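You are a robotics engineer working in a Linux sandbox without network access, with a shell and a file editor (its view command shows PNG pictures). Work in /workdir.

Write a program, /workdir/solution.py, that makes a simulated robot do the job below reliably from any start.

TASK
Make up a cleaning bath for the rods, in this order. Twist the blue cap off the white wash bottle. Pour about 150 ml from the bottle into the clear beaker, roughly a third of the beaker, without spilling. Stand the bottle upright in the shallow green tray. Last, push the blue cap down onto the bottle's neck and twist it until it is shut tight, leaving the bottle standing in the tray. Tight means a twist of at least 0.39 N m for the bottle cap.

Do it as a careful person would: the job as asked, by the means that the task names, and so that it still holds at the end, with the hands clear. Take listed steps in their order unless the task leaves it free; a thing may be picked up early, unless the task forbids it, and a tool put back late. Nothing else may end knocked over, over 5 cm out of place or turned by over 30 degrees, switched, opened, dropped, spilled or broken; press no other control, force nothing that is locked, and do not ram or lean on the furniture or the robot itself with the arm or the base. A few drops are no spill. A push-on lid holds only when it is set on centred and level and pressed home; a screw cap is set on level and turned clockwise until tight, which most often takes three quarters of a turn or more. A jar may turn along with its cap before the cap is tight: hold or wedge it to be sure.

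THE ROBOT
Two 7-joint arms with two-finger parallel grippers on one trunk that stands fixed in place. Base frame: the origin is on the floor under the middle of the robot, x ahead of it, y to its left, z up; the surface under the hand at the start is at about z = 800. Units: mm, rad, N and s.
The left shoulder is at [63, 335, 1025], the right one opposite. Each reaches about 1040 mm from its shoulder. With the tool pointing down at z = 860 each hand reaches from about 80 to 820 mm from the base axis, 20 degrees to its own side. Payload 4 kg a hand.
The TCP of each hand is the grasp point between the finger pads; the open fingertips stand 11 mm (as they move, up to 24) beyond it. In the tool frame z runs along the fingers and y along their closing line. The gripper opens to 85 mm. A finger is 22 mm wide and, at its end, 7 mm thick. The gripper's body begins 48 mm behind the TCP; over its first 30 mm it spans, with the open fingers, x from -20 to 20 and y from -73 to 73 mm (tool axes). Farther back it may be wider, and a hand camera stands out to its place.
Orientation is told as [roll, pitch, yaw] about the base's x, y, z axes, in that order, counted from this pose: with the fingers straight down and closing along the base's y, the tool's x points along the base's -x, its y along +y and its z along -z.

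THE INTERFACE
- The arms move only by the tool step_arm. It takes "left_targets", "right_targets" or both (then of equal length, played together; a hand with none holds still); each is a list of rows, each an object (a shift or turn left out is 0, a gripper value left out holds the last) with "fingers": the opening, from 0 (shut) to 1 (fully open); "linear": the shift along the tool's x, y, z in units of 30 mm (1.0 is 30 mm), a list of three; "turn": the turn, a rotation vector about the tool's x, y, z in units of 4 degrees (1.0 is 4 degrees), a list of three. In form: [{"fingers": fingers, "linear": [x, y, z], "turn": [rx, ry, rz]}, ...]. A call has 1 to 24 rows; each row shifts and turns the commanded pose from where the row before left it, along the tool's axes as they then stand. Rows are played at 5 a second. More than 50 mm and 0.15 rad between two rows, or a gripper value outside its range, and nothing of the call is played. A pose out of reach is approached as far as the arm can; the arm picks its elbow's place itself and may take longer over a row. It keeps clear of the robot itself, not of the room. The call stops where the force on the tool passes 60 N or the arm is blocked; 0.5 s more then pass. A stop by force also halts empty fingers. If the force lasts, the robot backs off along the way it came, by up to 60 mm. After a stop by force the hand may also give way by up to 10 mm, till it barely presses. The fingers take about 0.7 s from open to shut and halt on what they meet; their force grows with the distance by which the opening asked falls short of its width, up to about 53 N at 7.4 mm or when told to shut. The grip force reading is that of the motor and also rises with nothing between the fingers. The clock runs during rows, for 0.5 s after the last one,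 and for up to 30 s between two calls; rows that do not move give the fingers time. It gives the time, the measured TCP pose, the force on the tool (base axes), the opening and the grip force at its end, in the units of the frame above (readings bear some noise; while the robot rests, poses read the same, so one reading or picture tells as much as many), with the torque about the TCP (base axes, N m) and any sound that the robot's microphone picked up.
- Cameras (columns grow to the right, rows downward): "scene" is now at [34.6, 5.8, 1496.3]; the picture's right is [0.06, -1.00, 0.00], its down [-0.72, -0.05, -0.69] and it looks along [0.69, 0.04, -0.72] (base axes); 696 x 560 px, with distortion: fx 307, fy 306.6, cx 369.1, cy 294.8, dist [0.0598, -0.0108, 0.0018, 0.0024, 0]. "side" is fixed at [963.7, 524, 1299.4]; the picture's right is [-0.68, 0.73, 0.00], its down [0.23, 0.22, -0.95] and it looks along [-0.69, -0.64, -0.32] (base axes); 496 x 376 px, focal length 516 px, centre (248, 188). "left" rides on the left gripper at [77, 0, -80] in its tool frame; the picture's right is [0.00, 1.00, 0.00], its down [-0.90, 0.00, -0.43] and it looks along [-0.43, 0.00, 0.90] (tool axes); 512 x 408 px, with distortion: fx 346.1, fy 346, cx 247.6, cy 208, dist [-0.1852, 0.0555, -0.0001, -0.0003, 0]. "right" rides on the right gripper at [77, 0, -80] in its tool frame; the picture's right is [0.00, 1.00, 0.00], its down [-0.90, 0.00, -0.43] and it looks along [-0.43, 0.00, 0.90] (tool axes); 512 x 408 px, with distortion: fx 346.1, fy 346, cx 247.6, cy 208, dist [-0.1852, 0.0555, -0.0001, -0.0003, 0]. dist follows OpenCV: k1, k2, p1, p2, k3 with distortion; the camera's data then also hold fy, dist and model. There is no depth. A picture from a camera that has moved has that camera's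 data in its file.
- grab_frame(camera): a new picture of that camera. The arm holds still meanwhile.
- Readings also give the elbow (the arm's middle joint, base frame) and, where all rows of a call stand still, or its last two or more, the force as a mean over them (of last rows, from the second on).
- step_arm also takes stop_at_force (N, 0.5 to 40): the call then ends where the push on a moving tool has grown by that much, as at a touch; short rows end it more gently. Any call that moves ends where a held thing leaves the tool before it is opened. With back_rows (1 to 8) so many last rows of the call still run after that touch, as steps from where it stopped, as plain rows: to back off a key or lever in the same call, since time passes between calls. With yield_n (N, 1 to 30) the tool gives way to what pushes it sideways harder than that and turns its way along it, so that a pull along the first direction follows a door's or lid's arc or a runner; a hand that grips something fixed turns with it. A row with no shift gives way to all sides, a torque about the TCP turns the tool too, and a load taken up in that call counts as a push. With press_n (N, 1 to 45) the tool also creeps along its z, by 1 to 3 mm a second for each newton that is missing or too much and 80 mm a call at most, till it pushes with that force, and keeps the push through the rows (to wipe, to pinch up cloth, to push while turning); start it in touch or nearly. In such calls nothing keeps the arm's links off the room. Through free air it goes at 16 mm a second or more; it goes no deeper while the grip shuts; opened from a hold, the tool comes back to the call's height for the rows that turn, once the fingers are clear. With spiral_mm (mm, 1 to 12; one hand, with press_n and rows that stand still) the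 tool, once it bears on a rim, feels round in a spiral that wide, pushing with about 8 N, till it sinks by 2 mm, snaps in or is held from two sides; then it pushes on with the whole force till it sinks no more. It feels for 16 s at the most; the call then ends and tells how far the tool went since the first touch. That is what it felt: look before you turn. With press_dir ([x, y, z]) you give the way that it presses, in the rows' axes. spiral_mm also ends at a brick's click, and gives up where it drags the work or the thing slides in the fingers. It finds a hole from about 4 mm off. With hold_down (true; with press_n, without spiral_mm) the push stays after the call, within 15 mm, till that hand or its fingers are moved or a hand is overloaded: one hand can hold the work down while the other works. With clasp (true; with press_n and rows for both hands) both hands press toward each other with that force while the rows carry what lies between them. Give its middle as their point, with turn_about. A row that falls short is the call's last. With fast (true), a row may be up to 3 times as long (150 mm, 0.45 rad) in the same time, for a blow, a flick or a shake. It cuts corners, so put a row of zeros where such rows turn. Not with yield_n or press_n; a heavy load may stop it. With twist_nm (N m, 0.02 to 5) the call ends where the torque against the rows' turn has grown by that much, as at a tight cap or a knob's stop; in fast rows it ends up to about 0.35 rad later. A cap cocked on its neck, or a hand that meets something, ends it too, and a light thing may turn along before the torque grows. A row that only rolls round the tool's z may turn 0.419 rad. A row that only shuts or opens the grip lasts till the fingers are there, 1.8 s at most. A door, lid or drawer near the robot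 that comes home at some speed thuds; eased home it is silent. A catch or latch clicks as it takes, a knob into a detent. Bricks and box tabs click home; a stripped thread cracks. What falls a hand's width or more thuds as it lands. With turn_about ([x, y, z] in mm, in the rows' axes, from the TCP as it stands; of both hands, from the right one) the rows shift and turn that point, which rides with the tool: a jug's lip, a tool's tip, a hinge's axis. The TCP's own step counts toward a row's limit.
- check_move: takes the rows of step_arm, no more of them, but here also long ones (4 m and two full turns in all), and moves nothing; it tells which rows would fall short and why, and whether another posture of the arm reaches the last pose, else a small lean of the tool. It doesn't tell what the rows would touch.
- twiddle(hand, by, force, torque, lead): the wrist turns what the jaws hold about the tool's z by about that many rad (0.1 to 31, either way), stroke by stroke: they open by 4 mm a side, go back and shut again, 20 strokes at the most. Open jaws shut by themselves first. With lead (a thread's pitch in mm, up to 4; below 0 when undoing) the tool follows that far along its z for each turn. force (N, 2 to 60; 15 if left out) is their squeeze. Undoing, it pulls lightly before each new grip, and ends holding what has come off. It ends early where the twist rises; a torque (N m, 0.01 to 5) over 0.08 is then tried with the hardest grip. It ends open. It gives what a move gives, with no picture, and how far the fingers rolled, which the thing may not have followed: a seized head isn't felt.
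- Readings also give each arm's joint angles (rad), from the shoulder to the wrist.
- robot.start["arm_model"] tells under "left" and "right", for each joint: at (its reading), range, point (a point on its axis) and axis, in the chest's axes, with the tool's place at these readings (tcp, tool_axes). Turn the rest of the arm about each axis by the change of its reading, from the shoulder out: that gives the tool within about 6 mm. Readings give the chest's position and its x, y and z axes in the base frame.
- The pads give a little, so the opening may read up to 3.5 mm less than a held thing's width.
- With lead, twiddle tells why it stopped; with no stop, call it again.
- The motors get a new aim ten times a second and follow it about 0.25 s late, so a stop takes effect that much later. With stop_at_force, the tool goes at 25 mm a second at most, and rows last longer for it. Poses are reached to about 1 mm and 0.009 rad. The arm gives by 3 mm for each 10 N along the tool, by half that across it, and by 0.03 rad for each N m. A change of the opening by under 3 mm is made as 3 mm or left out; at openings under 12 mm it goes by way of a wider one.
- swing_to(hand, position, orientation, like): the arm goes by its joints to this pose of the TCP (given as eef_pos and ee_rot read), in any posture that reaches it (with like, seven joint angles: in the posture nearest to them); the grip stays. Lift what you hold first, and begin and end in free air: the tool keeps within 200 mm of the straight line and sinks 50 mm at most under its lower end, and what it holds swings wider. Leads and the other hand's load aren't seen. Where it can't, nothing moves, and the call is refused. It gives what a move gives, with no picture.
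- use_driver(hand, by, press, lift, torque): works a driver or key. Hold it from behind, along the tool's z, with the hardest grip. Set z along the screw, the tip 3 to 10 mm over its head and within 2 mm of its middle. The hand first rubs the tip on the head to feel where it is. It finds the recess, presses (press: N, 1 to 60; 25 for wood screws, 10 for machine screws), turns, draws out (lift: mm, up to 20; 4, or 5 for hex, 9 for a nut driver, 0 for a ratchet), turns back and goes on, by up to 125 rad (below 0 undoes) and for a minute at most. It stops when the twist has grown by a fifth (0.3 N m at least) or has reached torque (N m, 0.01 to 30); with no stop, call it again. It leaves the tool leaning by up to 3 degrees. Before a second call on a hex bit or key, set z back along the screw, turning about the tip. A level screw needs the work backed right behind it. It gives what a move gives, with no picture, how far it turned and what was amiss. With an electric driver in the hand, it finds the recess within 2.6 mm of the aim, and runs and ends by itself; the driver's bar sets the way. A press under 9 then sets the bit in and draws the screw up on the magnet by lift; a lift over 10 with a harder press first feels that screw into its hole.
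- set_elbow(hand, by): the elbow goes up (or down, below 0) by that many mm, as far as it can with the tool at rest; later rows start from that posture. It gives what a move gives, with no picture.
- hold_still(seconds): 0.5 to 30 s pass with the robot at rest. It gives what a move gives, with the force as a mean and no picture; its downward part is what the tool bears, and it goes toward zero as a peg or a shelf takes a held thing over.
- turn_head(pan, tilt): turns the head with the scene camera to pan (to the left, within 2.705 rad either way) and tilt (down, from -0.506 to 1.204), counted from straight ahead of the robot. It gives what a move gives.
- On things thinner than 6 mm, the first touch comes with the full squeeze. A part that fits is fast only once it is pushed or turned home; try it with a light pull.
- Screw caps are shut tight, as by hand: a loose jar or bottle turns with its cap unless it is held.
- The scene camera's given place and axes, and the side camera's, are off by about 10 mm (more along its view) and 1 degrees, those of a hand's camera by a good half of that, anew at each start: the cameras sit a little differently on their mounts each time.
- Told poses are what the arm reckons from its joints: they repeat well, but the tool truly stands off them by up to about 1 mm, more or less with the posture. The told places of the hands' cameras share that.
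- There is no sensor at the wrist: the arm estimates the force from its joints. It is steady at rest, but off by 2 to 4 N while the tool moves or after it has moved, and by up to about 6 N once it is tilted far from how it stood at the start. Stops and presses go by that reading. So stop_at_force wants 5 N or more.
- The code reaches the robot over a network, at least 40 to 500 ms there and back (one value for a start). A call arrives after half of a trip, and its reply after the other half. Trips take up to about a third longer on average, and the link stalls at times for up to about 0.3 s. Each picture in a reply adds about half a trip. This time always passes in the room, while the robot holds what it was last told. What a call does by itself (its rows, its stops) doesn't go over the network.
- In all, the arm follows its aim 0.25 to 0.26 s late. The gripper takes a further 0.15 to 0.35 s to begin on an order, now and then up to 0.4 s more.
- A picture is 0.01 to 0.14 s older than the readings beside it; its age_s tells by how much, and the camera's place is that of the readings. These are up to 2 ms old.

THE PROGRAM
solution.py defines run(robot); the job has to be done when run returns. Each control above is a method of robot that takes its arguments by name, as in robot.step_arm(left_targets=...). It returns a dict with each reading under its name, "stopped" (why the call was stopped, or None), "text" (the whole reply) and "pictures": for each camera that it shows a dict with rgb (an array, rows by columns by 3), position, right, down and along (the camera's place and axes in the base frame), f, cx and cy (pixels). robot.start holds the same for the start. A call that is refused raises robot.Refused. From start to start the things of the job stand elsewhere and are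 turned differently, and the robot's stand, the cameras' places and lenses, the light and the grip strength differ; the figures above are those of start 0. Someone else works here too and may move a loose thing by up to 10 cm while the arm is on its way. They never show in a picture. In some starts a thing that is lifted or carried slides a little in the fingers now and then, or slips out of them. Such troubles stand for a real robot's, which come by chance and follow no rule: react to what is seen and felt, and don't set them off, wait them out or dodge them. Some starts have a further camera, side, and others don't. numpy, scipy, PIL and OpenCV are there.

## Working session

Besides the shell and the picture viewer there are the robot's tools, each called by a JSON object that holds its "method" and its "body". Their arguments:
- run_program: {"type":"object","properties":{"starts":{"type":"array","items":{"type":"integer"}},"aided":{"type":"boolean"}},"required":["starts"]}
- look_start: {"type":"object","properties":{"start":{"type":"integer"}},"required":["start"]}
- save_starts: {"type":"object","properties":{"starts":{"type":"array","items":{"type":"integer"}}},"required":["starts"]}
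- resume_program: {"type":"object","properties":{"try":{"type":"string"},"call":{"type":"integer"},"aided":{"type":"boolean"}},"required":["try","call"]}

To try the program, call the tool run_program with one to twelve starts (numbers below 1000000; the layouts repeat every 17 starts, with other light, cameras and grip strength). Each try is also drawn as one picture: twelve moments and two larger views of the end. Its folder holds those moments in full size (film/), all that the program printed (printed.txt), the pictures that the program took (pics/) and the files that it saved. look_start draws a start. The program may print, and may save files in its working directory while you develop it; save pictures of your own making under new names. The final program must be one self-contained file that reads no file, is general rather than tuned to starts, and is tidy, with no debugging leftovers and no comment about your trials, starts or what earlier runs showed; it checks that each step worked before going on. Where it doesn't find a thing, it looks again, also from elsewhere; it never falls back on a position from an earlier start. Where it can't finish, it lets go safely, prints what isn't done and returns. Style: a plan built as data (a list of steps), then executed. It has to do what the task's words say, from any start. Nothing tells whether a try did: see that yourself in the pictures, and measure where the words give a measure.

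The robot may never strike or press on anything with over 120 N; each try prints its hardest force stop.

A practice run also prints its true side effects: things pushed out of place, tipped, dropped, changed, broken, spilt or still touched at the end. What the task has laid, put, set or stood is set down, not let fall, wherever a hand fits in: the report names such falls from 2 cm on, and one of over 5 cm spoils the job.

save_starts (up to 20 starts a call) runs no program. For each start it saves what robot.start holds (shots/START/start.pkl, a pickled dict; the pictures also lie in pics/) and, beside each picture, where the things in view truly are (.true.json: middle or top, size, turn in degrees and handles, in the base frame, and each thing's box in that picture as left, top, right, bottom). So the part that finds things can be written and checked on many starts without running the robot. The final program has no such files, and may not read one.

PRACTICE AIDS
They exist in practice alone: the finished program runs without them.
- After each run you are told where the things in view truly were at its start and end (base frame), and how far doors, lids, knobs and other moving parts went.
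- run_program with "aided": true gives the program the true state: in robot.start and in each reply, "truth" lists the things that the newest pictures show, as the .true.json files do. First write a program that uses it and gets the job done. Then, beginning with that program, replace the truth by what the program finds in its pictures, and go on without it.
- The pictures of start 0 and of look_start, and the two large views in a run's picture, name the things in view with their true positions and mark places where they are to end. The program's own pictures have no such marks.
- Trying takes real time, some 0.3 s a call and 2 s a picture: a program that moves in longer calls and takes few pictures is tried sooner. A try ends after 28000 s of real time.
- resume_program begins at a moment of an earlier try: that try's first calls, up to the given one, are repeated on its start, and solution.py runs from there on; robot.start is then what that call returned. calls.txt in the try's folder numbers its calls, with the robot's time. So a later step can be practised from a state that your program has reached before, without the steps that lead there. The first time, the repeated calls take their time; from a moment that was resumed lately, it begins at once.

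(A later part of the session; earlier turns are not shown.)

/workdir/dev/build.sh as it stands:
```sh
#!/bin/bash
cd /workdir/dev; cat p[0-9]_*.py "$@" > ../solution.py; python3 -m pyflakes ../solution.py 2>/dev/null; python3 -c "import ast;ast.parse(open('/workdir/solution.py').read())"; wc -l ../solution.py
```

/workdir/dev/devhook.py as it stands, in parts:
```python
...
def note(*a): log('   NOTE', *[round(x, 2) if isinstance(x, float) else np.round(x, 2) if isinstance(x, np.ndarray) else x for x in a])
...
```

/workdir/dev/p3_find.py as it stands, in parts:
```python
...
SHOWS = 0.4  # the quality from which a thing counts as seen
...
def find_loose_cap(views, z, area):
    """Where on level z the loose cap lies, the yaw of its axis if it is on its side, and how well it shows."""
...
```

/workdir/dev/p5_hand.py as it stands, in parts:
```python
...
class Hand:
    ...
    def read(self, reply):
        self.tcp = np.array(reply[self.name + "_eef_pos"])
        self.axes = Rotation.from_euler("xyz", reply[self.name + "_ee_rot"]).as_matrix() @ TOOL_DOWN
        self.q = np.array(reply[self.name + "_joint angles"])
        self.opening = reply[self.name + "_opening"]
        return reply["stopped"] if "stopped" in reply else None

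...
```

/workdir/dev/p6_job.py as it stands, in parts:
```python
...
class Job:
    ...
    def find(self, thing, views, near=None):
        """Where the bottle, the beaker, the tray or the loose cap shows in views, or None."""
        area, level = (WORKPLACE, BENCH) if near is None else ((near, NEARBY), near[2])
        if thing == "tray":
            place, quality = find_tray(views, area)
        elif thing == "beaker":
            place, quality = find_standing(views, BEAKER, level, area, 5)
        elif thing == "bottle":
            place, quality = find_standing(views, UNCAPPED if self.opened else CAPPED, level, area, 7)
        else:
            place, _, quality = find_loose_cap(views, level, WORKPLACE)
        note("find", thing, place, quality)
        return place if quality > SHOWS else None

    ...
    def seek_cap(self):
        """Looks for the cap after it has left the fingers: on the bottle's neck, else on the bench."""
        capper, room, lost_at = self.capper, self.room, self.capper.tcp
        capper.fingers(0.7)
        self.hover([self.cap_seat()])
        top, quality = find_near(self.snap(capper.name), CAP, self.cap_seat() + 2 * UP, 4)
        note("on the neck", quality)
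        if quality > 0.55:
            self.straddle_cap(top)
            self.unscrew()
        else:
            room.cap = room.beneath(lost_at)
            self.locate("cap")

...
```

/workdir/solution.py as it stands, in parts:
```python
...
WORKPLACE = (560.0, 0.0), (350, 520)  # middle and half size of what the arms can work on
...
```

```bash
cd /workdir/dev; cat p2_view.py p3_find.py
```

```text
# ---------------------------------------------------------------- pictures

class View:
    """One picture with the geometry of the camera that took it."""

    def __init__(self, camera, picture):
        self.camera = camera
        told = np.array([picture[k] for k in ("right", "down", "along")], float)
        self.told = np.array(picture["position"], float), Rotation.from_matrix(told).as_matrix()
        self.origin, self.axes = self.told
        f = picture["f"]
        self.K = np.array([[f, 0, picture["cx"]], [0, picture.get("fy", f), picture["cy"]], [0, 0, 1.0]])
        self.dist = np.array(picture.get("dist", np.zeros(5)), float)
        self.rgb = np.asarray(picture["rgb"])
        tone = cv2.GaussianBlur(np.log(self.rgb.astype(np.float32) + 20), (0, 0), 0.7)
        self.light = tone.mean(2)
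        colour = tone - self.light[..., None]
        grey = np.abs(colour).max(2) < 0.15
        red, green, blue = np.moveaxis(colour - np.median(colour[grey], 0), 2, 0)
        self.blue, self.green = blue - red, green - np.maximum(red, blue)
        self.hidden = np.zeros(self.light.shape, np.uint8)

    def correct(self, mount):
        """Takes in how the camera sits off its told place: a shift and a turn, in its own axes."""
        self.origin = self.told[0] + mount[:3] @ self.told[1]
        self.axes = rot(mount[3:6]) @ self.told[1]
        return self

    def project(self, points):
        shape = np.shape(points)[:-1]
        x, y, z = (self.axes @ (np.reshape(points, (-1, 3)) - self.origin).T).astype(np.float32)
        z = np.maximum(z, 1e-3)
        x, y = x / z, y / z
        r2 = np.minimum(x * x + y * y, 3)
        k1, k2, p1, p2, k3 = self.dist.tolist()
        (fx, _, cx), (_, fy, cy), _ = self.K.tolist()
        gain = 1 + r2 * (k1 + r2 * (k2 + r2 * k3)) + 2 * p1 * y + 2 * p2 * x
        return np.stack([(x * gain + p2 * r2) * fx + cx, (y * gain + p1 * r2) * fy + cy], -1).reshape(*shape, 2)

    def slopes(self, pixels):
        """The lines of sight through pixels, in the camera's axes, one unit deep."""
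        pixels = np.asarray(pixels, float).reshape(-1, 1, 2)
        flat = cv2.undistortPointsIter(pixels, self.K, self.dist, None, None, (cv2.TERM_CRITERIA_COUNT, 20, 0))
        return np.c_[flat.reshape(-1, 2), np.ones(len(pixels))]

    def sample(self, image, points):
        """The values of image where the points show; nan where they are hidden or out of the picture."""
        pixels = self.project(points)
        count = pixels.size // 2
        table = np.resize(pixels.reshape(-1, 2), (count // 1024 + 1, 1024, 2))
        image = np.where(self.hidden, np.nan, image).astype(np.float32)
        values = cv2.remap(image, table, None, cv2.INTER_LINEAR, borderValue=math.nan)
        return values.ravel()[:count].reshape(pixels.shape[:-1])

    def hide(self, balls):
        """Leaves out of the picture what these balls cover."""
        for *centre, radius in balls:
            sight = unit(centre - self.origin)
            if (centre - self.origin) @ self.axes[2] > radius:
                rim = rot(sight * np.arange(16)[:, None] * math.pi / 8) @ unit(np.cross(sight, self.axes[1]))
                cv2.fillConvexPoly(self.hidden, self.project(centre + radius * rim).clip(-9e3, 9e3).astype(np.int32), 1)
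        return self


def level_grid(centre, half, step, z):
    x, y = (centre[i] + np.arange(-(half[i] // step), half[i] // step + 1) * step for i in range(2))
    return np.stack(np.broadcast_arrays(x[:, None], y[None], float(z)), -1)


def grain_matches(views, step=2.0, half=12, reach=12):
    """Spots of the bench's grain that show in two views: pairs of (view, lines of sight)."""
    grid, edge = level_grid(*WORKPLACE, step, BENCH), half + reach
    grains, usable = [], []
    for view in views:
        flat = np.nan_to_num(view.sample(view.light, grid))
        fine = cv2.GaussianBlur(flat, (0, 0), 0.7) - cv2.GaussianBlur(flat, (0, 0), 4)
        calm = ~ndimage.maximum_filter((np.abs(fine) > 0.22) | (flat < 1), 7)
        grains.append(np.tanh(fine / 0.06) * calm)
        usable.append(ndimage.uniform_filter(calm.astype(float), 2 * half + 1) > 0.9)
    matches = []
    for a, b in itertools.combinations(range(len(views)), 2):
        spots = []
        for i, j in np.argwhere((usable[a] & usable[b])[edge:-edge:16, edge:-edge:16]) * 16 + edge:
            fit = cv2.matchTemplate(grains[b][i - edge:i + edge + 1, j - edge:j + edge + 1],
                                    grains[a][i - half:i + half + 1, j - half:j + half + 1], cv2.TM_CCOEFF_NORMED)
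            u, v = np.unravel_index(fit.argmax(), fit.shape)
            if fit[u, v] > 0.6 and 0 < min(u, v) and max(u, v) < 2 * reach:
                shift = [u - reach + crest(fit[u - 1:u + 2, v]), v - reach + crest(fit[u, v - 1:v + 2]), 0]
                spots.append((grid[i, j], grid[i, j] + step * np.array(shift)))
        if spots:
            matches.append([(views[k], views[k].slopes(views[k].project(points)))
                            for k, points in zip((a, b), np.array(spots).transpose(1, 0, 2))])
    return matches


def crest(three):
    """Where the parabola through three values peaks, counted from the middle one."""
    return 0.5 * (three[2] - three[0]) / max(2 * three[1] - three[0] - three[2], 1e-9)


def calibrate(views):
    """How each camera sits off its told place, from making the views agree on the bench's grain."""
    matches = grain_matches(views)
    hand, head = [4, 4, 7] + [0.008] * 3 + [1] * 3, [7, 7, 15] + [0.014] * 3 + [0] * 3

    def mounts(x):
        return dict(zip(("left", "right", "scene"), x.reshape(3, 9) * [hand, hand, head]))

    def on_bench(view, slopes, mount):
        origin, rays = view.correct(mount[view.camera]).origin + mount[view.camera][6:], slopes @ view.axes
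        return origin[:2] + rays[:, :2] * (BENCH - origin[2]) / rays[:, 2:]

    def misfit(x):
        mount = mounts(x)
        return np.concatenate([(on_bench(*a, mount) - on_bench(*b, mount)).ravel() for a, b in matches] + [3 * x])

    x = np.zeros(27)
    for scale in (3, 1):
        x = least_squares(misfit, x, loss="soft_l1", f_scale=scale, xtol=1e-3).x
    return mounts(x)


# ---------------------------------------------------------------- finding things

SHOWS = 0.4  # the quality from which a thing counts as seen


def ring(height, radius, count=32, part=1.0, middle=0.0):
    """Outline points on a circle, or on part of it; middle 0 is the side toward the camera."""
    return np.array([(height, radius, middle + t * part * math.pi, 0) for t in np.linspace(-1, 1, count, False) + 1 / count])


def near_arc(height, radius, count=12):
    """Outline points on the arc of a circle that lies between the two flanks."""
    return np.array([(height, radius, 0, t) for t in np.linspace(-0.9, 0.9, count)])


def flanks(low, high, radius, count=10):
    """Outline points on the two straight sides of a cylinder."""
    return np.array([(h, radius, 0, t) for h in np.linspace(low, high, count) for t in (-1, 1)])


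def outline(view, shape, feet, axes, width):
    """Points just inside, on and just outside the outline of a round thing, for many poses of it."""
    height, radius, angle, share = shape.T
    rise = ((view.origin - feet) * axes).sum(1, keepdims=True)
    axes, rise = axes * np.sign(rise), np.abs(rise)
    toward = view.origin - feet - rise * axes
    away = np.linalg.norm(toward, axis=1, keepdims=True)
    frame = np.stack([unit(toward), np.cross(axes, unit(toward)), axes], 1)
    angle = angle + share * np.arccos(np.minimum(radius / away, 1))
    out = np.stack([np.cos(angle), np.sin(angle), 0 * angle], -1)
    on = out * radius[:, None] + UP * height[:, None]
    sight = unit(on - np.c_[away, 0 * away, rise][:, None])
    across = unit(out - sight * np.einsum("...i,...i", out, sight)[..., None]) @ frame
    return feet[:, None] + on @ frame + width * np.array([-1, 0, 1])[:, None, None, None] * across


def lighter(view, points):
    inside, _, outside = view.sample(view.light, points)
    return np.tanh((inside - outside) / 0.3)


def hazier(view, points):
    inside, _, outside = view.sample(view.light, points)
    return np.tanh((inside - outside) / 0.1) * (np.abs(inside - outside) < 0.8)


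def darker(view, points):
    return -lighter(view, points)


def any_edge(view, points):
    inside, _, outside = view.sample(view.light, points)
    return np.tanh(np.abs(inside - outside) / 0.2)


def bright_line(view, points):
    inside, on, outside = view.sample(view.light, points)
    return np.tanh(np.minimum(on - inside, on - outside) / 0.08 + 0.3)


def blue_edge(view, points):
    light, blue = view.sample(view.light, points[::2]), view.sample(view.blue, points[::2])
    return np.tanh(np.hypot(light[0] - light[1], blue[0] - blue[1]) / 0.35) * np.clip(blue[0] / 0.15 - 0.5, -0.3, 1)


def blue(view, points):
    return np.clip(view.sample(view.blue, points[1]) / 0.15 - 1, -1, 1)


def not_blue(view, points):
    return -blue(view, points)


def no_more_blue(view, points):
    return not_blue(view, points) - 1


BODY = [(lighter, np.r_[near_arc(3, BOTTLE_R - 1), flanks(8, 130, BOTTLE_R, 12)])]
CLOSE_BODY = [(any_edge, flanks(8, 130, BOTTLE_R, 30))]
CAP = [(blue_edge, np.r_[ring(0, CAP_R, 20, 0.42, math.pi), near_arc(-CAP_H, CAP_R, 20)]),
       (lighter, ring(0, CAP_R, 8, 0.35)), (blue, ring(0, 9, 12))]
MOUTH = [(darker, ring(0, MOUTH_R, 12, 0.3)), (blue_edge, ring(-COLLAR_DROP - 1, CAP_R, 24, 0.48)),
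         (not_blue, ring(0, 9, 12, 0.5))]
LOOSE_CAP = [(blue_edge, np.r_[ring(CAP_H / 2, CAP_R, 16, 0.42, math.pi), near_arc(-CAP_H / 2, CAP_R, 16), flanks(-6, 6, CAP_R, 3)]),
             (no_more_blue, ring(0, 2 * CAP_R, 8))]
BLUE_SPOT = [(blue, ring(0, 7, 12)), (not_blue, ring(0, 2 * CAP_R, 12))]
HOLLOW = [(darker, ring(CAP_H, CAP_R - 3.5, 12, 0.3, math.pi))]
CAPPED = BODY + [(blue_edge, ring(CAP_TOP, CAP_R, 24))]
UNCAPPED = BODY + [(blue_edge, ring(BOTTLE_H - COLLAR_DROP - 1, CAP_R, 8, 0.45))]
BEAKER = [(bright_line, ring(BEAKER_H - 1, BEAKER_R - 0.7, 24)),
          (hazier, np.r_[near_arc(3, BEAKER_R - 1.5, 8), flanks(10, 95, BEAKER_R, 6)])]


def match(views, model, feet, axes, width):
    """How well the outline of model shows in views for each pose: 1 at best, about 0 by chance."""
    total, seen = np.zeros(len(feet)), np.zeros(len(feet))
    for view in views:
        step = max(width, 1.5 * np.linalg.norm(feet.mean(0) - view.origin) / view.K[0, 0])
        for test, shape in model:
            values = test(view, outline(view, shape, feet, axes, step))
            total += np.nansum(values, 1)
            seen += np.isfinite(values).sum(1)
    return total / np.maximum(seen, sum(len(shape) for _, shape in model) * (0.3 + 0.2 * len(views)))


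def refine(score, guess, spread, width):
    """The best parameters near guess and their score, by ever narrower random sampling."""
    random, mean, cover = np.random.default_rng(0), np.array(guess, float), np.diag(np.square(spread))
    for turn in range(12):
        trials = random.multivariate_normal(mean, cover, 300)
        best = trials[np.argsort(score(trials, width * 0.75 ** turn))[-30:]]
        cover = 0.2 * cover + 1.3 * np.cov(best.T)
        mean = best.mean(0)
    return mean, float(score(mean[None], 0)[0])


def search(score, centre, half, step):
    """The places on a grid that score best among their neighbours, the best first."""
    grid = level_grid(centre, half, step, 0)[..., :2]
    values = np.concatenate([score(part, step) for part in np.array_split(grid.reshape(-1, 2), grid.size // 4000 + 1)])
    values = values.reshape(grid.shape[:2])
    peaks = values == ndimage.maximum_filter(values, 9)
    return grid[peaks][np.argsort(-values[peaks])[:5]]


def find_standing(views, model, z, area=WORKPLACE, step=4):
    """Where on level z an upright round thing stands, and how well it shows."""
    def score(places, width):
        return match(views, model, np.c_[places, np.full(len(places), z)], UP, max(width, 2.5))

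    place, quality = max((refine(score, place, [step] * 2, step) for place in search(score, *area, step)),
                         key=lambda found: found[1])
    return np.r_[place, z], quality


def find_near(view, model, guess, spread):
    """Where exactly an upright round thing is that lies near guess and as high, and how well it shows."""
    def score(places, width):
        return match([view], model, places, UP, width) - (gap(places, guess) / 40) ** 2

    place, quality = refine(score, guess, [spread, spread, 0], spread)
    return place, quality * (gap(place, guess) < 3 * spread)


def find_held_cap(view, tcp, axes):
    """The cap in the fingers: the middle of its top in the tool frame and its lean, and how well it shows."""
    usual = np.array([0, 0, CAP_SINK, 0])

    def score(trials, width):
        upward = np.c_[np.sin(trials[:, 3]), 0 * trials[:, 3], -np.cos(trials[:, 3])]
        unusual = (((trials - usual) / [35, 8, 35, 1]) ** 2).sum(1)
        return match([view], CAP, tcp + trials[:, :3] @ axes.T, upward @ axes.T, width) - unusual

    return refine(score, usual, [3, 0.7, 3, 0.05], 4)


def find_loose_cap(views, z, area):
    """Where on level z the loose cap lies, the yaw of its axis if it is on its side, and how well it shows."""
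    def middles(trials, height):
        return np.c_[trials[:, :2], np.full(len(trials), z + height)]

    def spot(trials, _):
        return match(views, BLUE_SPOT, middles(trials, 12), UP, 0)

    def flat(trials, width):
        return match(views, LOOSE_CAP, middles(trials, CAP_H / 2), UP, width)

    def on_side(trials, width):
        return match(views, LOOSE_CAP, middles(trials, CAP_R), heading(trials[:, 2]), width)

    fits = []
    for place in search(spot, *area, 6)[:3]:
        fits += [refine(flat, place, [5, 5], 6)] + [refine(on_side, [*place, yaw], [5, 5, 0.5], 6) for yaw in (0, 1, 2)]
    (x, y, *yaw), quality = max(fits, key=lambda found: found[1])
    return np.array([x, y, z]), yaw[0] if yaw else None, quality


def liquid_level(view, before, beaker):
    """The height of the liquid's surface over the bench, and how well it shows against a view from before the pour.

    The picture gets lighter below both edges of the surface, and bluer below the far one. As the
    liquid may slosh, each edge is read by itself."""
    heights = np.arange(0, BEAKER_H - 10, 0.5)

    def edge(middle, image, contrast):
        shape = np.concatenate([ring(h, BORE_R, 25, 0.3, middle) for h in heights])
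        points = outline(view, shape, beaker[None], UP, 0)[1].reshape(len(heights), -1, 3)
        change = view.sample(getattr(view, image), points) - before.sample(getattr(before, image), points)
        steps = -ndimage.gaussian_filter1d(ndimage.uniform_filter1d(np.nan_to_num(change), 3), 3.5, axis=0, order=1)
        return ndimage.gaussian_filter1d(np.tanh(steps / contrast).mean(1), 2)

    near, far = edge(0, "light", 0.008), edge(math.pi, "light", 0.006) + edge(math.pi, "blue", 0.003)
    slosh = np.abs(heights[:, None] - heights)
    fit = (near[:, None] + far) / 3 - (slosh / 25) ** 2
    return heights[list(np.unravel_index(fit.argmax(), fit.shape))].mean(), fit.max()


def mean_seen(values, least):
    """The mean over the last axis of what was seen, made smaller where fewer than least values were."""
    return np.nansum(values, -1) / np.maximum(np.isfinite(values).sum(-1), least)


def find_tray(views, area=WORKPLACE):
    """The middle of the tray, and how well its green rim shows."""
    z, half = BENCH + TRAY_H - 3, np.array(TRAY_SIZE) / 2
    along = np.linspace(-0.85, 0.85, 8)
    border = np.array([p for side in (-1, 1) for t in along for p in (side + 1j * t, t + 1j * side)])
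    normal = np.trunc(border.real) + 1j * np.trunc(border.imag)
    border = border.real * half[0] + 1j * border.imag * half[1]

    def green(places, offsets):
        points = (places[:, :1] + 1j * places[:, 1:2]) + offsets
        points = np.stack([points.real, points.imag, np.full(points.shape, z)], -1)
        return np.concatenate([np.clip(view.sample(view.green, points) / 0.15, 0, 1) for view in views], -1)

    def filled(places, _):
        return mean_seen(green(places, 0.7 * border[::2] * np.exp(2j * np.arange(16))), 8 + 3 * len(views))

    def framed(poses, width):
        inside, outside = (green(poses, (border + side * max(width, 4) * normal) * np.exp(1j * poses[:, 2:]))
                           for side in (-1, 1))
        return mean_seen(inside - outside, 12 + 6 * len(views))

    fits = [refine(framed, [*place, yaw], [10, 10, 0.4], 18)
            for place in search(filled, *area, 10)[:2] for yaw in np.arange(3) * math.pi / 3]
    pose, quality = max(fits, key=lambda found: found[1])
    return np.array([pose[0], pose[1], BENCH + TRAY_FLOOR]), quality


def bare_bench(view):
    """Where the picture shows bare bench: wide stretches that are dull grey and have no sharp edge."""
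    edge = cv2.morphologyEx(view.light, cv2.MORPH_GRADIENT, np.ones((3, 3)))
    usual = np.nanmedian(view.sample(view.light, level_grid(*WORKPLACE, 20, BENCH)))
    calm = (edge < 0.18) & (view.light < usual + 0.6) & (np.abs(view.blue) < 0.15) & (view.green < 0.08)
    regions = ndimage.label(ndimage.minimum_filter(calm & (view.hidden == 0), 5))[0]
    wide = np.bincount(regions.ravel()) > 0.04 * regions.size
    return ndimage.maximum_filter(wide[regions] & (regions > 0), 3)


def clutter_heights(views):
    """For a grid over the workplace: how high something may stand there, as no view saw past it.

    A thing that hides no bench beyond its own footprint from any view is flat."""
    grid, low = level_grid(*WORKPLACE, CELL, BENCH), BENCH + FLAT_H / 2
    points = grid + UP * np.arange(4, CLUTTER_H, 8)[:, None, None, None]
    bare = np.array([view.sample(bare_bench(view), points) for view in views])
    filled = np.logical_and.accumulate(~(bare > 0.5).any(0))
    covered = filled[0] | ((bare[:, 1] > 0.5).sum(0) < 0.3 * np.isfinite(bare[:, 1]).sum(0))
    footprint, standing = ndimage.maximum_filter(covered, 3).astype(float), np.zeros_like(filled)
    for view, seen in zip(views, np.isfinite(bare)):
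        behind = points + (points - view.origin) * (low - points[..., 2:]) / (points[..., 2:] - view.origin[2])
        cells = np.moveaxis((behind - grid[0, 0])[..., :2] / CELL, -1, 0)
        standing |= filled & seen & (ndimage.map_coordinates(footprint, cells, order=0) == 0)
    tall = ndimage.uniform_filter(standing.sum(0) - 0.06 * filled.sum(0), 7) > 0
    return BENCH + np.maximum(FLAT_H * covered, 8 * filled.sum(0) * tall)
```

```bash
cd /workdir/dev; cat p4_plan.py p5_hand.py devhook.py fake.py t14.py; cat ../lg ../pic
```

```text
# ---------------------------------------------------------------- planning

YAWS = np.arange(-45, 361, 15) * DEG  # for the left hand; the right one's are mirrored
TURNS = np.arange(-120, 121, 15) * DEG
TRUNK = np.array([(0, 0, z, 75) for z in range(800, 1600, 100)], float)
ELBOW_UP = np.array([[0.4, 0.3, 0.0, 1.5, 0.0, 1.4, 1.5]])
POSTURES = np.array([(0.4, 0.5, out, 1.5, wrist, 1.0, roll) for out in (-0.3, 0.5) for wrist in (-1.5, 1.5) for roll in (-1.5, 1.5)])
SWING_Z, CRUISES = 1110, [0, 1050, 1100, 1150]
IN_FINGERS = np.array([[0.0, 0, 10, 26]])  # a ball that covers the held cap
FROM_ABOVE = [(slope * DEG, distance) for slope, distance in ((65, 420), (45, 420), (40, 560))]  # slopes and distances to look from
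FROM_ASIDE = [(slope * DEG, distance) for slope in (26, 34) for distance in (310, 380)]


def clearance(points, balls):
    """How far each point is from the nearest of balls."""
    return (cdist(points.reshape(-1, 3), balls[:, :3]) - balls[:, 3]).min(1).reshape(points.shape[:-1])


class Room:
    """What stands on the bench: the clutter as a field of distances, and the things of the job."""

    def __init__(self, heights, bottle, beaker, tray):
        self.bottle, self.beaker, self.tray, self.cap = bottle, beaker, tray, None
        self.grid = level_grid(*WORKPLACE, CELL, BENCH)
        heights = np.where(np.minimum(gap(self.grid, bottle), gap(self.grid, beaker)) < BEAKER_R + 15, BENCH, heights)
        heights = np.where(gap(self.grid, tray) < 90, np.minimum(heights, BENCH + TRAY_H), heights)
        self.bare = heights == BENCH
        above = BENCH + 4 * np.arange(75) > heights[..., None]
        self.field = ndimage.distance_transform_edt(above, sampling=(CELL, CELL, 4))

    def cells(self, points):
        return np.moveaxis((points - self.grid[0, 0]) / (CELL, CELL, 4), -1, 0)

    def crowding(self, balls, bottle, others):
        """What it costs to have balls so near the clutter, the beaker, a standing bottle and other balls."""
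        centres, radii = balls[..., :3], balls[..., 3]
        clutter = ndimage.map_coordinates(self.field, self.cells(centres), order=1, mode="nearest") - radii
        solid = clearance(centres, np.r_[TRUNK, others])
        for foot, radius, height in ((self.beaker, BEAKER_R, BEAKER_H), (bottle, BOTTLE_R, CAP_TOP)):
            if foot is not None:
                aside, above = gap(centres, foot) - radius, centres[..., 2] - foot[2] - height
                solid = np.minimum(solid, np.hypot(np.maximum(aside, 0), np.maximum(above, 0)))
        clutter, solid = clutter.min(-1), (solid - radii).min(-1)
        return np.where((clutter > -20) & (solid > 0), 3 * shortfall(clutter, 20) + 4 * shortfall(solid, 35), np.inf)

    def is_bare(self, points):
        return ndimage.map_coordinates(self.bare, self.cells(points)[:2], order=0)

    def beneath(self, place):
        """The point of the bench or of the tray's floor that lies under place."""
        return np.r_[place[:2], self.tray[2] if gap(place, self.tray) < TRAY_SIZE[1] / 2 else BENCH]

    def free_spots(self, radius):
        """Places on the bare bench where a thing may be put for a while, those nearest the bottle first."""
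        roomy = CELL * ndimage.distance_transform_edt(np.pad(self.bare, 1))[1:-1, 1:-1] > radius + 25
        for thing in (self.beaker, self.tray, self.cap):
            roomy &= thing is None or gap(self.grid, thing) > radius + 105
        spots = self.grid[::3, ::3][(roomy & (self.grid[..., 0] > 360))[::3, ::3]]
        return spots[np.argsort(gap(spots, self.bottle))]


class Routes:
    """Candidate routes of one hand: their named legs, their cost, and the pose and posture they end in."""

    def __init__(self, hand, room):
        self.arm, self.side, self.room = hand.arm, hand.side, room
        self.pose, self.q, self.cost, self.legs = hand.pose[None], hand.q[None], np.zeros(1), {}
        self.swept, self.ends = [], {}

    def pick(self, index):
        picked = copy.copy(self)
        picked.pose, picked.q, picked.cost = self.pose[index], self.q[index], self.cost[index]
        picked.legs = {name: stops[index] for name, stops in self.legs.items()}
        picked.swept = [q[index] for q in self.swept]
        return picked

    def branch(self, *choices):
        """Every route with every combination of choices, and what each of these has chosen."""
        index, *chosen = np.indices([len(self.cost), *map(len, choices)]).reshape(len(choices) + 1, -1)
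        return self.pick(index), *(np.array(choice)[i] for choice, i in zip(choices, chosen))

    def follow(self, name, stops, bottle=None, others=HELD[:0], load=HELD[:0]):
        """Adds a leg through stops, at the cost of its length, its worst moment and its last."""
        stops = np.stack(np.broadcast_arrays(self.pose, *stops), 1)
        way = np.diff(stops, axis=1)
        length = np.linalg.norm(way[..., :3], axis=2).sum(1) / 1500 + np.abs(way[..., 3:]).sum((1, 2)) / 15
        self.q, alive = self.q.copy(), np.flatnonzero(np.isfinite(self.cost))
        worst, last = np.zeros((2, len(length)))
        for poses in between(stops.transpose(1, 0, 2), 45, 0.3):
            if len(alive):
                q, short = self.arm.inverse(poses[alive], self.q[alive], 2)
                cost = self.arm.strain(q) + self.room.crowding(self.arm.balls(q, load), bottle, others)
                self.q[alive], last[alive] = q, np.where(short < 3, cost, np.inf)
                worst, alive = np.maximum(worst, last), alive[np.isfinite(last[alive])]
            self.swept = self.swept + [self.q.copy()]
        self.ends = {**self.ends, name: len(self.swept)}
        self.pose, self.cost, self.legs = stops[:, -1], self.cost + length + worst + last / 2, {**self.legs, name: stops[:, 1:]}
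        return self

    def balls(self, load=HELD[:0], after=None, until=None):
        """Balls that cover the arm along the first route, between the ends of two of its legs."""
        postures = np.array(self.swept)[self.ends.get(after):self.ends.get(until), 0]
        return self.arm.balls(postures[::-2], load).reshape(-1, 4)

    def best(self, count):
        """The cheapest of the possible routes, one for each end pose."""
        order = np.argsort(self.cost)[:np.isfinite(self.cost).sum()]
        if not len(order):
            raise NoWay("no clear way was found for the arm")
        ends = np.c_[(heading(self.pose[:, 3]) * 9).round(), self.pose[:, 4:].round(2), np.sign(self.pose[:, 5]), self.q[:, 5] > 0][order]
        return self.pick(order[np.sort(np.unique(ends, axis=0, return_index=True)[1])[:count]])

    def fly(self, name, goals, heights, others):
        """Adds a leg of the capper to goals (a pose for each route), at one of several heights."""
        routes, cruise = self.branch(heights)
        goals = np.repeat(goals, len(routes.cost) // len(goals), 0)
        stops = [raised(routes.pose, cruise), raised(goals, cruise), goals]
        return routes.follow(name, stops, self.room.bottle, others, IN_FINGERS)

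    def carry(self, name, goals, others=HELD[:0]):
        """Adds a leg that takes the bottle to above goals: low if it can, round or over what is in the way."""
        routes, way = self.branch([(CARRY, 0), (CARRY, 110), (CARRY, -110), (CARRY + 35, 0), (BEAKER_H + 30, 0)])
        lift, bend = way.T
        goals = np.repeat(goals, len(routes.cost) // len(goals), 0)
        start, end = (raised(pose, BENCH + GRIP_H + lift) for pose in (routes.pose, goals))
        middle = shifted((start + end) / 2, bend[:, None] * unit(np.cross(UP, (end - start)[:, :3])))
        routes.cost = routes.cost + (lift - CARRY) / 20
        routes.follow(name + " up", [start], others=others)
        return routes.follow(name, [middle, end, raised(goals, BENCH + GRIP_H + CARRY)], others=others, load=HELD)


def over_cap(hand, tops):
    """For caps with these tops: what it costs the hand to work them from above, and the balls of its arm there."""
    cost, q = np.zeros(len(tops)), np.repeat(ELBOW_UP, len(tops), 0)
    for height in (CAP_HOVER, 0):
        q, short = hand.arm.inverse(pose_at(tops + UP * height, hand.side * math.pi / 2, math.pi / 2), q, 15)
        cost = np.maximum(cost, np.where(short < 2, hand.arm.strain(q), np.inf))
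    return cost, hand.arm.balls(q)[:, 11:]


def plan_take(routes, others):
    """To the standing bottle, from any side and in any posture."""
    bottle, present = routes.room.bottle, routes.q
    routes, yaw, seed = routes.branch(np.arange(0, 360, 15) * DEG, POSTURES * [routes.side, 1, routes.side, 1, 1, 1, 1])
    routes.pose = raised(backed(grip_pose(bottle, yaw), STAND_OFF), SWING_Z)
    routes.q, short = routes.arm.inverse(routes.pose, seed, 25)
    routes.cost = routes.cost + np.where(short < 1, np.abs(routes.q - present).sum(1) / 30, np.inf)
    routes.legs, routes.swept = {"swing": routes.pose[:, None]}, [routes.q]
    grip = grip_pose(bottle, yaw)
    return routes.follow("reach", [backed(grip, STAND_OFF)], bottle, others).follow("grip", [grip], None, others).best(16)


def plan_shift(routes, spots, others):
    """With the bottle to one of spots."""
    routes, spot, turn = routes.branch(spots, np.array([-60, -30, 0, 30, 60]) * DEG)
    routes = routes.carry("shift", grip_pose(spot, routes.pose[:, 3] + turn), others).best(40)
    return routes.follow("stand", [shifted(routes.pose, -CARRY * UP)], others=others).best(20)


def plan_pour(routes, looks):
    """With the bottle to the beaker's side, through the whole tilt and upright again, in sight of one of looks."""
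    routes, turn, sense = routes.branch(TURNS, [-1, 1])
    routes = routes.carry("to beaker", pour_pose(routes.room.beaker, routes.pose[:, 3] + turn, sense, 0)).best(80)
    tilts = np.array([20, 40, 55, 70, 85, 100, 70, 55, 30, 0]) * DEG
    arc = [pour_pose(routes.room.beaker, routes.pose[:, 3], np.sign(routes.pose[:, 5]), tilt) for tilt in tilts]
    routes = routes.follow("pour", arc, load=HELD).best(30)
    for i in range(len(routes.cost)):
        swept = routes.pick([i]).balls(HELD, after="to beaker")
        routes.cost[i] += (looks.cost + hindrance(looks, routes.room.beaker, swept, swept)).min()
    return routes.best(30)


def plan_tray(routes, capping, fetching):
    """With the bottle into the tray and the empty hand away, clear of the capper's balls there and, if it can, at the cap."""
    routes, turn = routes.branch(TURNS)
    tray = routes.room.tray
    routes = routes.carry("to tray", grip_pose(tray, routes.pose[:, 3] + turn)).best(60)
    down = grip_pose(tray, routes.pose[:, 3])
    routes.follow("into tray", [down], others=capping)
    routes.cost += np.minimum(routes.room.crowding(routes.arm.balls(routes.q), None, fetching), 5)
    away = backed(down, STAND_OFF)
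    return routes.follow("away", [away, shifted(away, 120 * UP)]).best(1)


def plan_above(routes, places, turns, others):
    """To a pose with the fingers straight down over one of places, from which they can go down there and turn."""
    routes, place, yaw = routes.branch(places, routes.side * YAWS)
    routes = routes.fly("reach", pose_at(place + CAP_HOVER * UP, yaw, math.pi / 2), CRUISES, others).best(20)
    bottle = routes.room.bottle if gap(places[0], routes.room.bottle) > BOTTLE_R else None
    return routes.follow("work", [routes.pose + [0, 0, -CAP_HOVER, turn, 0, 0] for turn in turns], bottle, others).best(1)


def plan_turn_over(routes, foot, yaws, dip, others):
    """To a loose cap with the fingers tilted by dip, and with it a little way up and on to the opposite tilt."""
    routes, yaw = routes.branch(yaws)
    routes = routes.fly("reach", shifted(pinch_pose(foot, yaw, dip), 50 * UP), CRUISES, others).best(30)
    bottle = routes.room.bottle
    routes, turn = routes.follow("grip", [shifted(routes.pose, -50 * UP)], bottle, others).branch(1.5 * TURNS)
    lifted = shifted(routes.pose, 20 * UP)
    routes.follow("turn", [lifted, pose_at(lifted[:, :3], lifted[:, 3] + turn, 140 * DEG)], bottle, others)
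    return routes.follow("away", [shifted(routes.pose, 50 * UP)], bottle, others).best(1)


def plan_looks(routes, foot, views, others):
    """To poses that look at what stands at foot; those with bare bench behind it cost less."""
    routes, yaw, view = routes.branch(routes.side * YAWS, views)
    behind = [foot + far * heading(yaw + aside) for far in (60, 85, 110, 135) for aside in (-0.25, 0, 0.25)]
    routes.cost = 2 * (1 - routes.room.is_bare(np.array(behind)).mean(0))
    return routes.fly("reach", look_pose(foot + 60 * UP, yaw, *view.T), [1090, 1160], others).best(50)


def hindrance(looks, foot, swept, screen):
    """What it costs the routes of plan_looks that the balls swept are near the arm, and screen in the line of sight."""
    balls, target = looks.arm.balls(looks.q, IN_FINGERS), foot + 35 * UP
    eyes = looks.pose[:, :3] + frame(looks.pose) @ EYE
    sight = clearance(target + np.linspace(0.15, 0.9, 10)[:, None, None] * (eyes - target), screen).min(0)
    room = (clearance(balls[..., :3], swept) - balls[..., 3]).min(1)
    return np.where(room > 5, 4 * shortfall(room, 45) + 8 * shortfall(np.maximum(sight, -10), 40), np.inf)


# ---------------------------------------------------------------- the hands

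class Hand:
    """One arm: its last readings, the pose it was told, and its moves."""

    def __init__(self, robot, name):
        self.robot, self.name, self.side = robot, name, SIDE[name]
        self.arm = Arm(robot.start["arm_model"][name], np.array(robot.start["chest position"]))
        self.read(robot.start)
        self.pose, self.aim = None, None

    def read(self, reply):
        self.tcp = np.array(reply[self.name + "_eef_pos"])
        self.axes = Rotation.from_euler("xyz", reply[self.name + "_ee_rot"]).as_matrix() @ TOOL_DOWN
        self.q = np.array(reply[self.name + "_joint angles"])
        self.opening = reply[self.name + "_opening"]
        return reply["stopped"] if "stopped" in reply else None

    def balls(self):
        return self.arm.balls(self.q[None])[0]

    def sweep(self, stops):
        """Balls that cover the arm on a short way through stops."""
        poses = np.array([self.pose, *between([self.pose, *stops], 50, 0.3)])
        return self.arm.balls(self.arm.inverse(poses, np.tile(self.q, (len(poses), 1)), 8)[0]).reshape(-1, 4)

    def take_stock(self, near):
        """After a call that left the hand somewhere else than told: goes on from where it is."""
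        twist = rotvec(self.axes @ frame(near).T)[2]
        self.pose, self.aim = pose_at(self.tcp, near[3] + twist, near[4], near[5]), (self.tcp, self.axes)

    def swing(self, pose, near=ELBOW_UP):
        q, _ = self.arm.inverse(pose[None], near, 25)
        self.read(self.robot.swing_to(
            hand=self.name, position=pose[:3].tolist(), like=q[0].tolist(),
            orientation=Rotation.from_matrix(frame(pose) @ TOOL_DOWN).as_euler("xyz").tolist()))
        self.pose, self.aim = pose, (pose[:3], frame(pose))

    def rows(self, rows, **options):
        return self.read(self.robot.step_arm(**{self.name + "_targets": rows}, **options))

    def move(self, stops, step=40, turn=0.13, **options):
        """Goes along straight lines through stops. Returns why it was stopped, or None."""
        poses = between([self.pose, *stops], step, turn)
        if np.abs(self.aim[1] - frame(self.pose)).max() > 0.005:
            poses.insert(0, self.pose)
        for start in range(0, len(poses), 24):
            part = np.array(poses[start:start + 24])
            aims = [self.aim, *zip(part[:, :3], frame(part))]
            stopped = self.rows([{"linear": (axes.T @ (next_place - place) / 30).tolist(),
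                                  "turn": (rotvec(axes.T @ next_axes) / (4 * DEG)).tolist()}
                                 for (place, axes), (next_place, next_axes) in itertools.pairwise(aims)], **options)
            off = np.linalg.norm(part[:, :3] - self.tcp, axis=1) + 200 * np.linalg.norm(frame(part) - self.axes, axis=(1, 2))
            self.pose, self.aim = part[-1], aims[-1]
            if stopped or off[-1] > 20:
                self.take_stock(part[off.argmin()])
                return stopped or "the arm fell short of its aim"
        return None

    def go(self, stops, step=40, turn=0.13):
        stopped = self.move(stops, step, turn)
        if stopped:
            raise Setback(f"the {self.name} arm was stopped: {stopped}")

    def settle(self, pose):
        """Goes to pose and takes out what the arm is then still off by."""
        self.go([pose], 20)
        if np.linalg.norm(self.tcp - pose[:3]) > 0.7:
            self.aim = self.tcp, self.aim[1]
            self.pose = pose_at(self.tcp, *pose[3:])
            self.go([pose])

    def lower(self, depth):
        """Goes down until it meets something, by depth at the most. Tells whether it did."""
        return self.move([shifted(self.pose, -depth * UP)], 4, stop_at_force=6) is not None

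    def fingers(self, opening):
        self.rows([{"fingers": opening}, {}, {}])

    def work(self, reply):
        """Takes in a call in which the hand turned about its fingers and found its own height."""
        before, stopped = self.q[6], self.read(reply)
        self.take_stock(pose_at(self.tcp, self.pose[3] - self.side * (self.q[6] - before), *self.pose[4:]))
        return stopped or ""

    def twiddle(self, **options):
        """Turns what the fingers hold. Returns why it ended, and how far they rolled."""
        reply = self.robot.twiddle(hand=self.name, **options)
        return self.work(reply), reply["fingers rolled"]

    def press(self, rows, **options):
        return self.work(self.robot.step_arm(**{self.name + "_targets": rows}, press_n=12, **options))

    def holds(self, radius):
        return -6 < self.opening - 2 * radius < 3




# ======== dev hook (not part of the final program)
import json as _json, builtins as _b, time as _time, traceback as _tb
np.set_printoptions(precision=2, suppress=True, linewidth=220)
_LOG = open('log.txt', 'w')
def log(*a): _b.print(*a, file=_LOG, flush=True)
def note(*a): log('   NOTE', *[round(x, 2) if isinstance(x, float) else np.round(x, 2) if isinstance(x, np.ndarray) else x for x in a])
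def print(*a): _b.print(*a); log('PRINT', *a)
class _Proxy:
    def __init__(self, robot):
        self._r = robot; self.start = robot.start; self.Refused = robot.Refused; self.n = 0; self.truth = {}; self.pics = 0
        self._note(robot.start)
        import pickle; pickle.dump({k: v for k, v in robot.start.items() if k != 'pictures'}, open('start.pkl', 'wb'))
    def _note(self, r):
        for t in r.get('truth') or []:
            if 'centre' in t: self.truth[t['name']] = t
    def __getattr__(self, name):
        def f(**kw):
            self.n += 1
            try: r = getattr(self._r, name)(**kw)
            except self._r.Refused as e:
                log(self.n, name, 'REFUSED', e); raise
            self._note(r)
            opts = {k: (len(v) if k.endswith('targets') else np.round(v, 2).tolist() if isinstance(v, list) else v) for k, v in kw.items()}
            if name == 'grab_frame':
                self.pics += 1
                T = {t['name'].split()[-1]: (t['centre'], t['tilt']) for t in r.get('truth') or [] if 'centre' in t and t['name'] in ('tool wash bottle', 'bottle cap', 'cleaning beaker', 'green rod tray')}
                log(self.n, 'PIC', self.pics, kw['camera'], _json.dumps(T))
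            elif name == 'check_move': log(self.n, name, r['text'][:160].replace('\n', ' | '))
            else:
                hs = [h for h in SIDE if h + '_targets' in kw or kw.get('hand') == h]
                log(self.n, name, r['time_s'], opts, ('STOP ' + r['stopped'][:90]) if r['stopped'] else '', r.get('sound', ''), r.get('fingers rolled', ''),
                    *[f"\n      {h[0]} {r[h+'_eef_pos']} {r[h+'_ee_rot']} F{r[h+'_contact_force']} Tz{r[h+'_torque'][2]} o{r[h+'_opening']} g{r[h+'_finger_force']} q{np.round(r[h+'_joint angles'], 2).tolist()}" for h in hs])
                for l in r['text'].split('\n'):
                    if not l.startswith(('left_', 'right_', 'chest', 'head', 'time_s', 'left joints', 'right joints', 'stopped', 'strokes', 'fingers rolled')): log('      >>', l[:200])
            return r
        return f
_run = run
def run(robot):
    global PROXY
    PROXY = _Proxy(robot); t = _time.process_time()
    try: _run(PROXY)
    except Exception:
        log(_tb.format_exc()); raise
    finally: log('cpu', _time.process_time() - t)
_share = Job.share_out
def _dump(self):
    import pickle; pickle.dump(dict(room=self.room.__dict__, q=[h.q for h in self.hands], pose=[h.pose for h in self.hands], mounts=self.mounts), open('room.pkl', 'wb'))
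    return _share(self)
PLAN[:] = [(n, _dump if s is _share else s) for n, s in PLAN]
# a kinematic stand-in for the robot
class Fake:
    class Refused(Exception): pass
    def __init__(self,S,q=None):
        self.S=S; self.arm={n:Arm(S['arm_model'][n],np.array(S['chest position'])) for n in SIDE}
        self.q=q or {n:np.array(S[n+'_joint angles']) for n in SIDE}; self.o={n:85.2 for n in SIDE}; self.cmd={n:self.fk(n) for n in SIDE}
        self.start={**S,**self.reply()}; self.calls=0
    def fk(self,n): t,R,_,_=self.arm[n].forward(self.q[n][None]); return t[0],R[0]
    def reply(self,stopped=None,**kw):
        r={'stopped':stopped,'text':'',**kw}
        for n in SIDE:
            t,R=self.fk(n); r.update({n+'_eef_pos':t.tolist(),n+'_ee_rot':Rotation.from_matrix(R@TOOL_DOWN).as_euler('xyz').tolist(),n+'_joint angles':self.q[n].tolist(),n+'_opening':self.o[n]})
        return r
    def ik(self,n,p,R,q=None,rounds=4):
        import warnings
        with warnings.catch_warnings():
            warnings.simplefilter('ignore'); a=Rotation.from_matrix(R).as_euler('ZYZ')
        self.q[n]=self.arm[n].inverse(np.r_[p,a-[0,math.pi/2,0]][None],(self.q[n] if q is None else np.array(q))[None],rounds)[0][0]
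    def row(self,n,options): return None
    def grip(self,n,f): self.o[n]=85*f
    def step_arm(self,left_targets=None,right_targets=None,**options):
        n,rows=('left',left_targets) if left_targets is not None else ('right',right_targets); self.calls+=1
        assert 1<=len(rows)<=24,len(rows)
        for r in rows:
            l,t=np.array(r.get('linear',[0,0,0]))*30.,np.array(r.get('turn',[0,0,0]))*4*DEG
            if np.linalg.norm(l)>50 or np.linalg.norm(t)>(0.419 if not t[:2].any() and not l.any() else 0.15): raise self.Refused('row too long')
        for r in rows:
            p,R=self.cmd[n]; self.cmd[n]=p+R@np.array(r.get('linear',[0,0,0]))*30,R@rot(np.array(r.get('turn',[0,0,0]))*4*DEG); self.ik(n,*self.cmd[n])
            if 'fingers' in r: self.grip(n,r['fingers'])
            s=self.row(n,options)
            if s: self.cmd[n]=self.fk(n); return self.reply(s)
        return self.reply()
    def swing_to(self,hand,position,orientation,like):
        self.cmd[hand]=np.array(position),Rotation.from_euler('xyz',orientation).as_matrix()@TOOL_DOWN; self.ik(hand,*self.cmd[hand],like,10); return self.reply()
    def grab_frame(self,camera): return {'pictures':{camera:None},'truth':[{'name':'bottle cap','centre':[440,-20,808],'tilt':0}]}
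    def hold_still(self,seconds): return self.reply()
    def turn_head(self,**k): return self.reply()
exec(open('/workdir/dev/off.py').read())
class Setback(Exception): pass
class H: pass
S=pickle.load(open('/workdir/shots/0/start.pkl','rb'))
def hands():
    out={}
    for n,k in SIDE.items():
        h=H(); h.name=n; h.side=k; h.arm=Arm(S['arm_model'][n],np.array(S['chest position']))
        h.pose=np.array([456,328*k,1110,190*DEG*k,98*DEG,0]); h.q=h.arm.inverse(h.pose[None],ELBOW_UP,20)[0][0]; out[n]=h
    return out
def room_of(L):
    T=truth(L); G=level_grid(*WORKPLACE,CELL,800); Hh=np.full(G.shape[:2],800.)
    dx=T['carbide rod blank']['centre'][0]-335
    Hh[G[...,0]>{1:830,3:830,7:830,11:830,12:830,15:830,6:730}.get(L,780)]=960; Hh[G[...,1]>215]=800
    for n,t in T.items():
        if n in('tool wash bottle','bottle cap','cleaning beaker'): continue
        Hh[gap(G,np.array(t['centre'],float))<max(t['size'][:2])*(0.3 if 'brush' in n else 0.55)+5]=960 if 'alum' in n or 'carb' in n else max(824,t['foot_top_z'][1]+10*(t['foot_top_z'][1]>830))
    f=lambda n,z:np.r_[T[n]['centre'][:2],z].astype(float)
    return Room(Hh,f('tool wash bottle',800),f('cleaning beaker',800),f('green rod tray',809) if 'green rod tray' in T else np.array([345,-150,809.]))
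if __name__=='__main__':
  hs=hands()
  for L in range(17):
    room=room_of(L)
    for hn,cn in (('left','right'),('right','left')):
        h,c=hs[hn],hs[cn]; t=time.time()
        cost,balls=over_cap(c,np.array([room.bottle,room.tray]))
        msg=f'{L} {hn} cap{cost}'
        if np.isfinite(cost[1]):
          try:
            r=plan_take(Routes(h,room),c.arm.balls(c.q[None])[0]); msg+=f' take {r.cost[0]:.1f}'
            if cost[0]>0.3:
                sp=room.free_spots(); sp=sp[over_cap(c,sp)[0]<0.05][:12:2]
                r=plan_shift(r,sp,c.arm.balls(c.q[None])[0]); msg+=f' shift {r.cost[0]:.1f} {r.pose[0,:2]}'
            r=plan_pour(r); msg+=f' pour {r.cost[0]:.1f}'
            r=plan_tray(r,balls[1]); msg+=f' tray {r.cost[0]:.1f} | '
            msg+=' '.join(f'{k}:{v[0,-1,3]/DEG:.0f}' + (f'/{v[0,:,2].max()-895:.0f}' if k!='grip' else '') for k,v in r.legs.items() if k in('grip','shift','to beaker','to tray'))+f" sense {np.sign(r.legs['pour'][0,0,5])}"
          except Setback as e: msg+=' FAIL'
        print(msg,round(time.time()-t,1))
#!/bin/bash
# compact log: notes, prints, stops
for r in "$@"; do echo "== $r"; grep -E 'NOTE|PRINT|STOP|REFUSED|Error|cpu' /workdir/runs/$r/log.txt | grep -v 'NOTE steer\|NOTE pour .* 0.0 0' | sed -E 's/ +/ /g; s/NOTE //; s/\{.(left|right)_targets[^}]*\}//' | cut -c1-${W:-150}; done
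#!/bin/bash
# pic run cols scale n1 n2 ... (PIC numbers)
r=$1; c=$2; s=$3; shift 3; f=(); for n in "$@"; do if [[ $n == *:* ]]; then rr=${n%:*}; n=${n#*:}; else rr=$r; fi; f+=($(ls /workdir/runs/$rr/pics/*.png | grep -v /000_ | sed -n "${n}p")); done; python3 /workdir/dev/mont.py /workdir/pics/m.png $c $s "${f[@]}"
```

```bash
cd /workdir/dev; python3 - <<'E'
import re
s=open('p6_job.py').read()
s=s.replace("""            place, _, quality = find_loose_cap(views, level, WORKPLACE)
        note("find", thing, place, quality)
        return place if quality > SHOWS else None""","""            place, _, quality = find_loose_cap(views, level, WORKPLACE)
        note("find", thing, place, quality)
        return place if quality > (CAP_SHOWS if thing == "cap" else SHOWS) else None""")
s=s.replace("if quality > 0.55:","if quality > CAP_SHOWS:")
open('p6_job.py','w').write(s)
s=open('p3_find.py').read()
s=s.replace("SHOWS = 0.4  # the quality from which a thing counts as seen","SHOWS = 0.4  # the quality from which a thing counts as seen\nCAP_SHOWS = 0.5  # the same for a cap that is searched for, as other things are blue too")
open('p3_find.py','w').write(s)
E
./build.sh devhook.py; cat off.py | head -60
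```

```text
1544 ../solution.py
# offline harness
import json, glob, os, sys, pickle, time, re
from PIL import Image
def parts(*names):
    for n in names: exec(compile(open('/workdir/dev/'+n).read(), n, 'exec'), globals())
parts(*sorted(os.path.basename(f) for f in glob.glob('/workdir/dev/p[0-9]_*.py')))
np.set_printoptions(precision=2, suppress=True, linewidth=200)
def load(f):
    d=json.load(open(f[:-4]+'.json')); d['rgb']=np.array(Image.open(f).convert('RGB'))
    v=View(f[:-4].split('_')[-1],d); v.file=f; return v
def views(run, start=False):
    return [load(f) for f in sorted(glob.glob(f'/workdir/runs/{run}/pics/*.png')) if start or '/000_' not in f]
def truth(layout):
    T={}
    for f in glob.glob(f'/workdir/shots/{layout%17}/pics/*.true.json'):
        for t in json.load(open(f))['things']:
            if 'centre' in t: T[t['name']]=t
    return T
def logtruth(run):
    T={}
    for l in open(f'/workdir/runs/{run}/log.txt'):
        if ' PIC ' in l:
            for k,v in json.loads(l[l.index('{'):]).items(): T.setdefault(k,np.array(v[0]))
    return T
def crop(img,x0,y0,x1,y1,s):
    return cv2.resize(img[max(0,int(y0)):int(y1),max(0,int(x0)):int(x1)],None,fx=s,fy=s,interpolation=cv2.INTER_CUBIC)
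def gray(a,lo=None,hi=None):
    a=np.nan_to_num(np.asarray(a,float)); lo=a.min() if lo is None else lo; hi=a.max() if hi is None else hi
    return np.clip((a-lo)/(hi-lo+1e-9)*255,0,255).astype(np.uint8)
def save(name,ims,cols=None):
    cols=cols or len(ims); h=max(i.shape[0] for i in ims); w=max(i.shape[1] for i in ims)
    W=np.zeros((h*math.ceil(len(ims)/cols),w*cols,3),np.uint8)
    for k,i in enumerate(ims):
        if i.ndim==2: i=np.dstack([i]*3)
        W[(k//cols)*h:(k//cols)*h+i.shape[0],(k%cols)*w:(k%cols)*w+i.shape[1]]=i
    Image.fromarray(W).save('/workdir/pics/'+name+'.png')
def mark(img,px,col=(255,0,0),s=1,off=(0,0)):
    for p in np.reshape(px,(-1,2)):
        if np.all(np.abs(p)<5000): cv2.circle(img,(int(round((p[0]-off[0]+.5)*s-.5)),int(round((p[1]-off[1]+.5)*s-.5))),1 if s>1.5 else 0,col,-1)
    return img
SURV=[f'009_start{s}' for s in (18,20,21,24,25,27,28,32)]
def survey(run):
    V=views(run); M=pickle.load(open('/workdir/dev/mounts.pkl','rb')) if os.path.exists('/workdir/dev/mounts.pkl') else {}
    if run not in M:
        M[run]=calibrate(V[:9]); pickle.dump(M,open('/workdir/dev/mounts.pkl','wb'))
    return [v.correct(M[run][v.camera]) for v in V], logtruth(run)
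def tool_of(v):
    o,A=v.told; y=A[0]; z=unit(A[2]*math.cos(EYE_TILT)-A[1]*math.sin(EYE_TILT)); ax=np.c_[np.cross(y,z),y,z]
    return o-ax@EYE, ax
def pictruth(run):
    out=[]
    for l in open(f'/workdir/runs/{run}/log.txt'):
        if ' PIC ' in l: out.append({k:(np.array(v[0]),v[1]) for k,v in json.loads(l[l.index('{'):]).items()})
    return out
def overlay(v,model,foot,axis,s=3,half=70):
    c=v.project(np.array(foot)); x0,y0=int(max(0,c[0]-half)),int(max(0,c[1]-half))
    im=crop(v.rgb,x0,y0,x0+2*half,y0+2*half,s)
    for _,sh in model: mark(im,v.project(outline(v,sh,np.array(foot)[None],axis,0)[1]),s=s,off=(x0,y0))
    return im
def pours(run):
```

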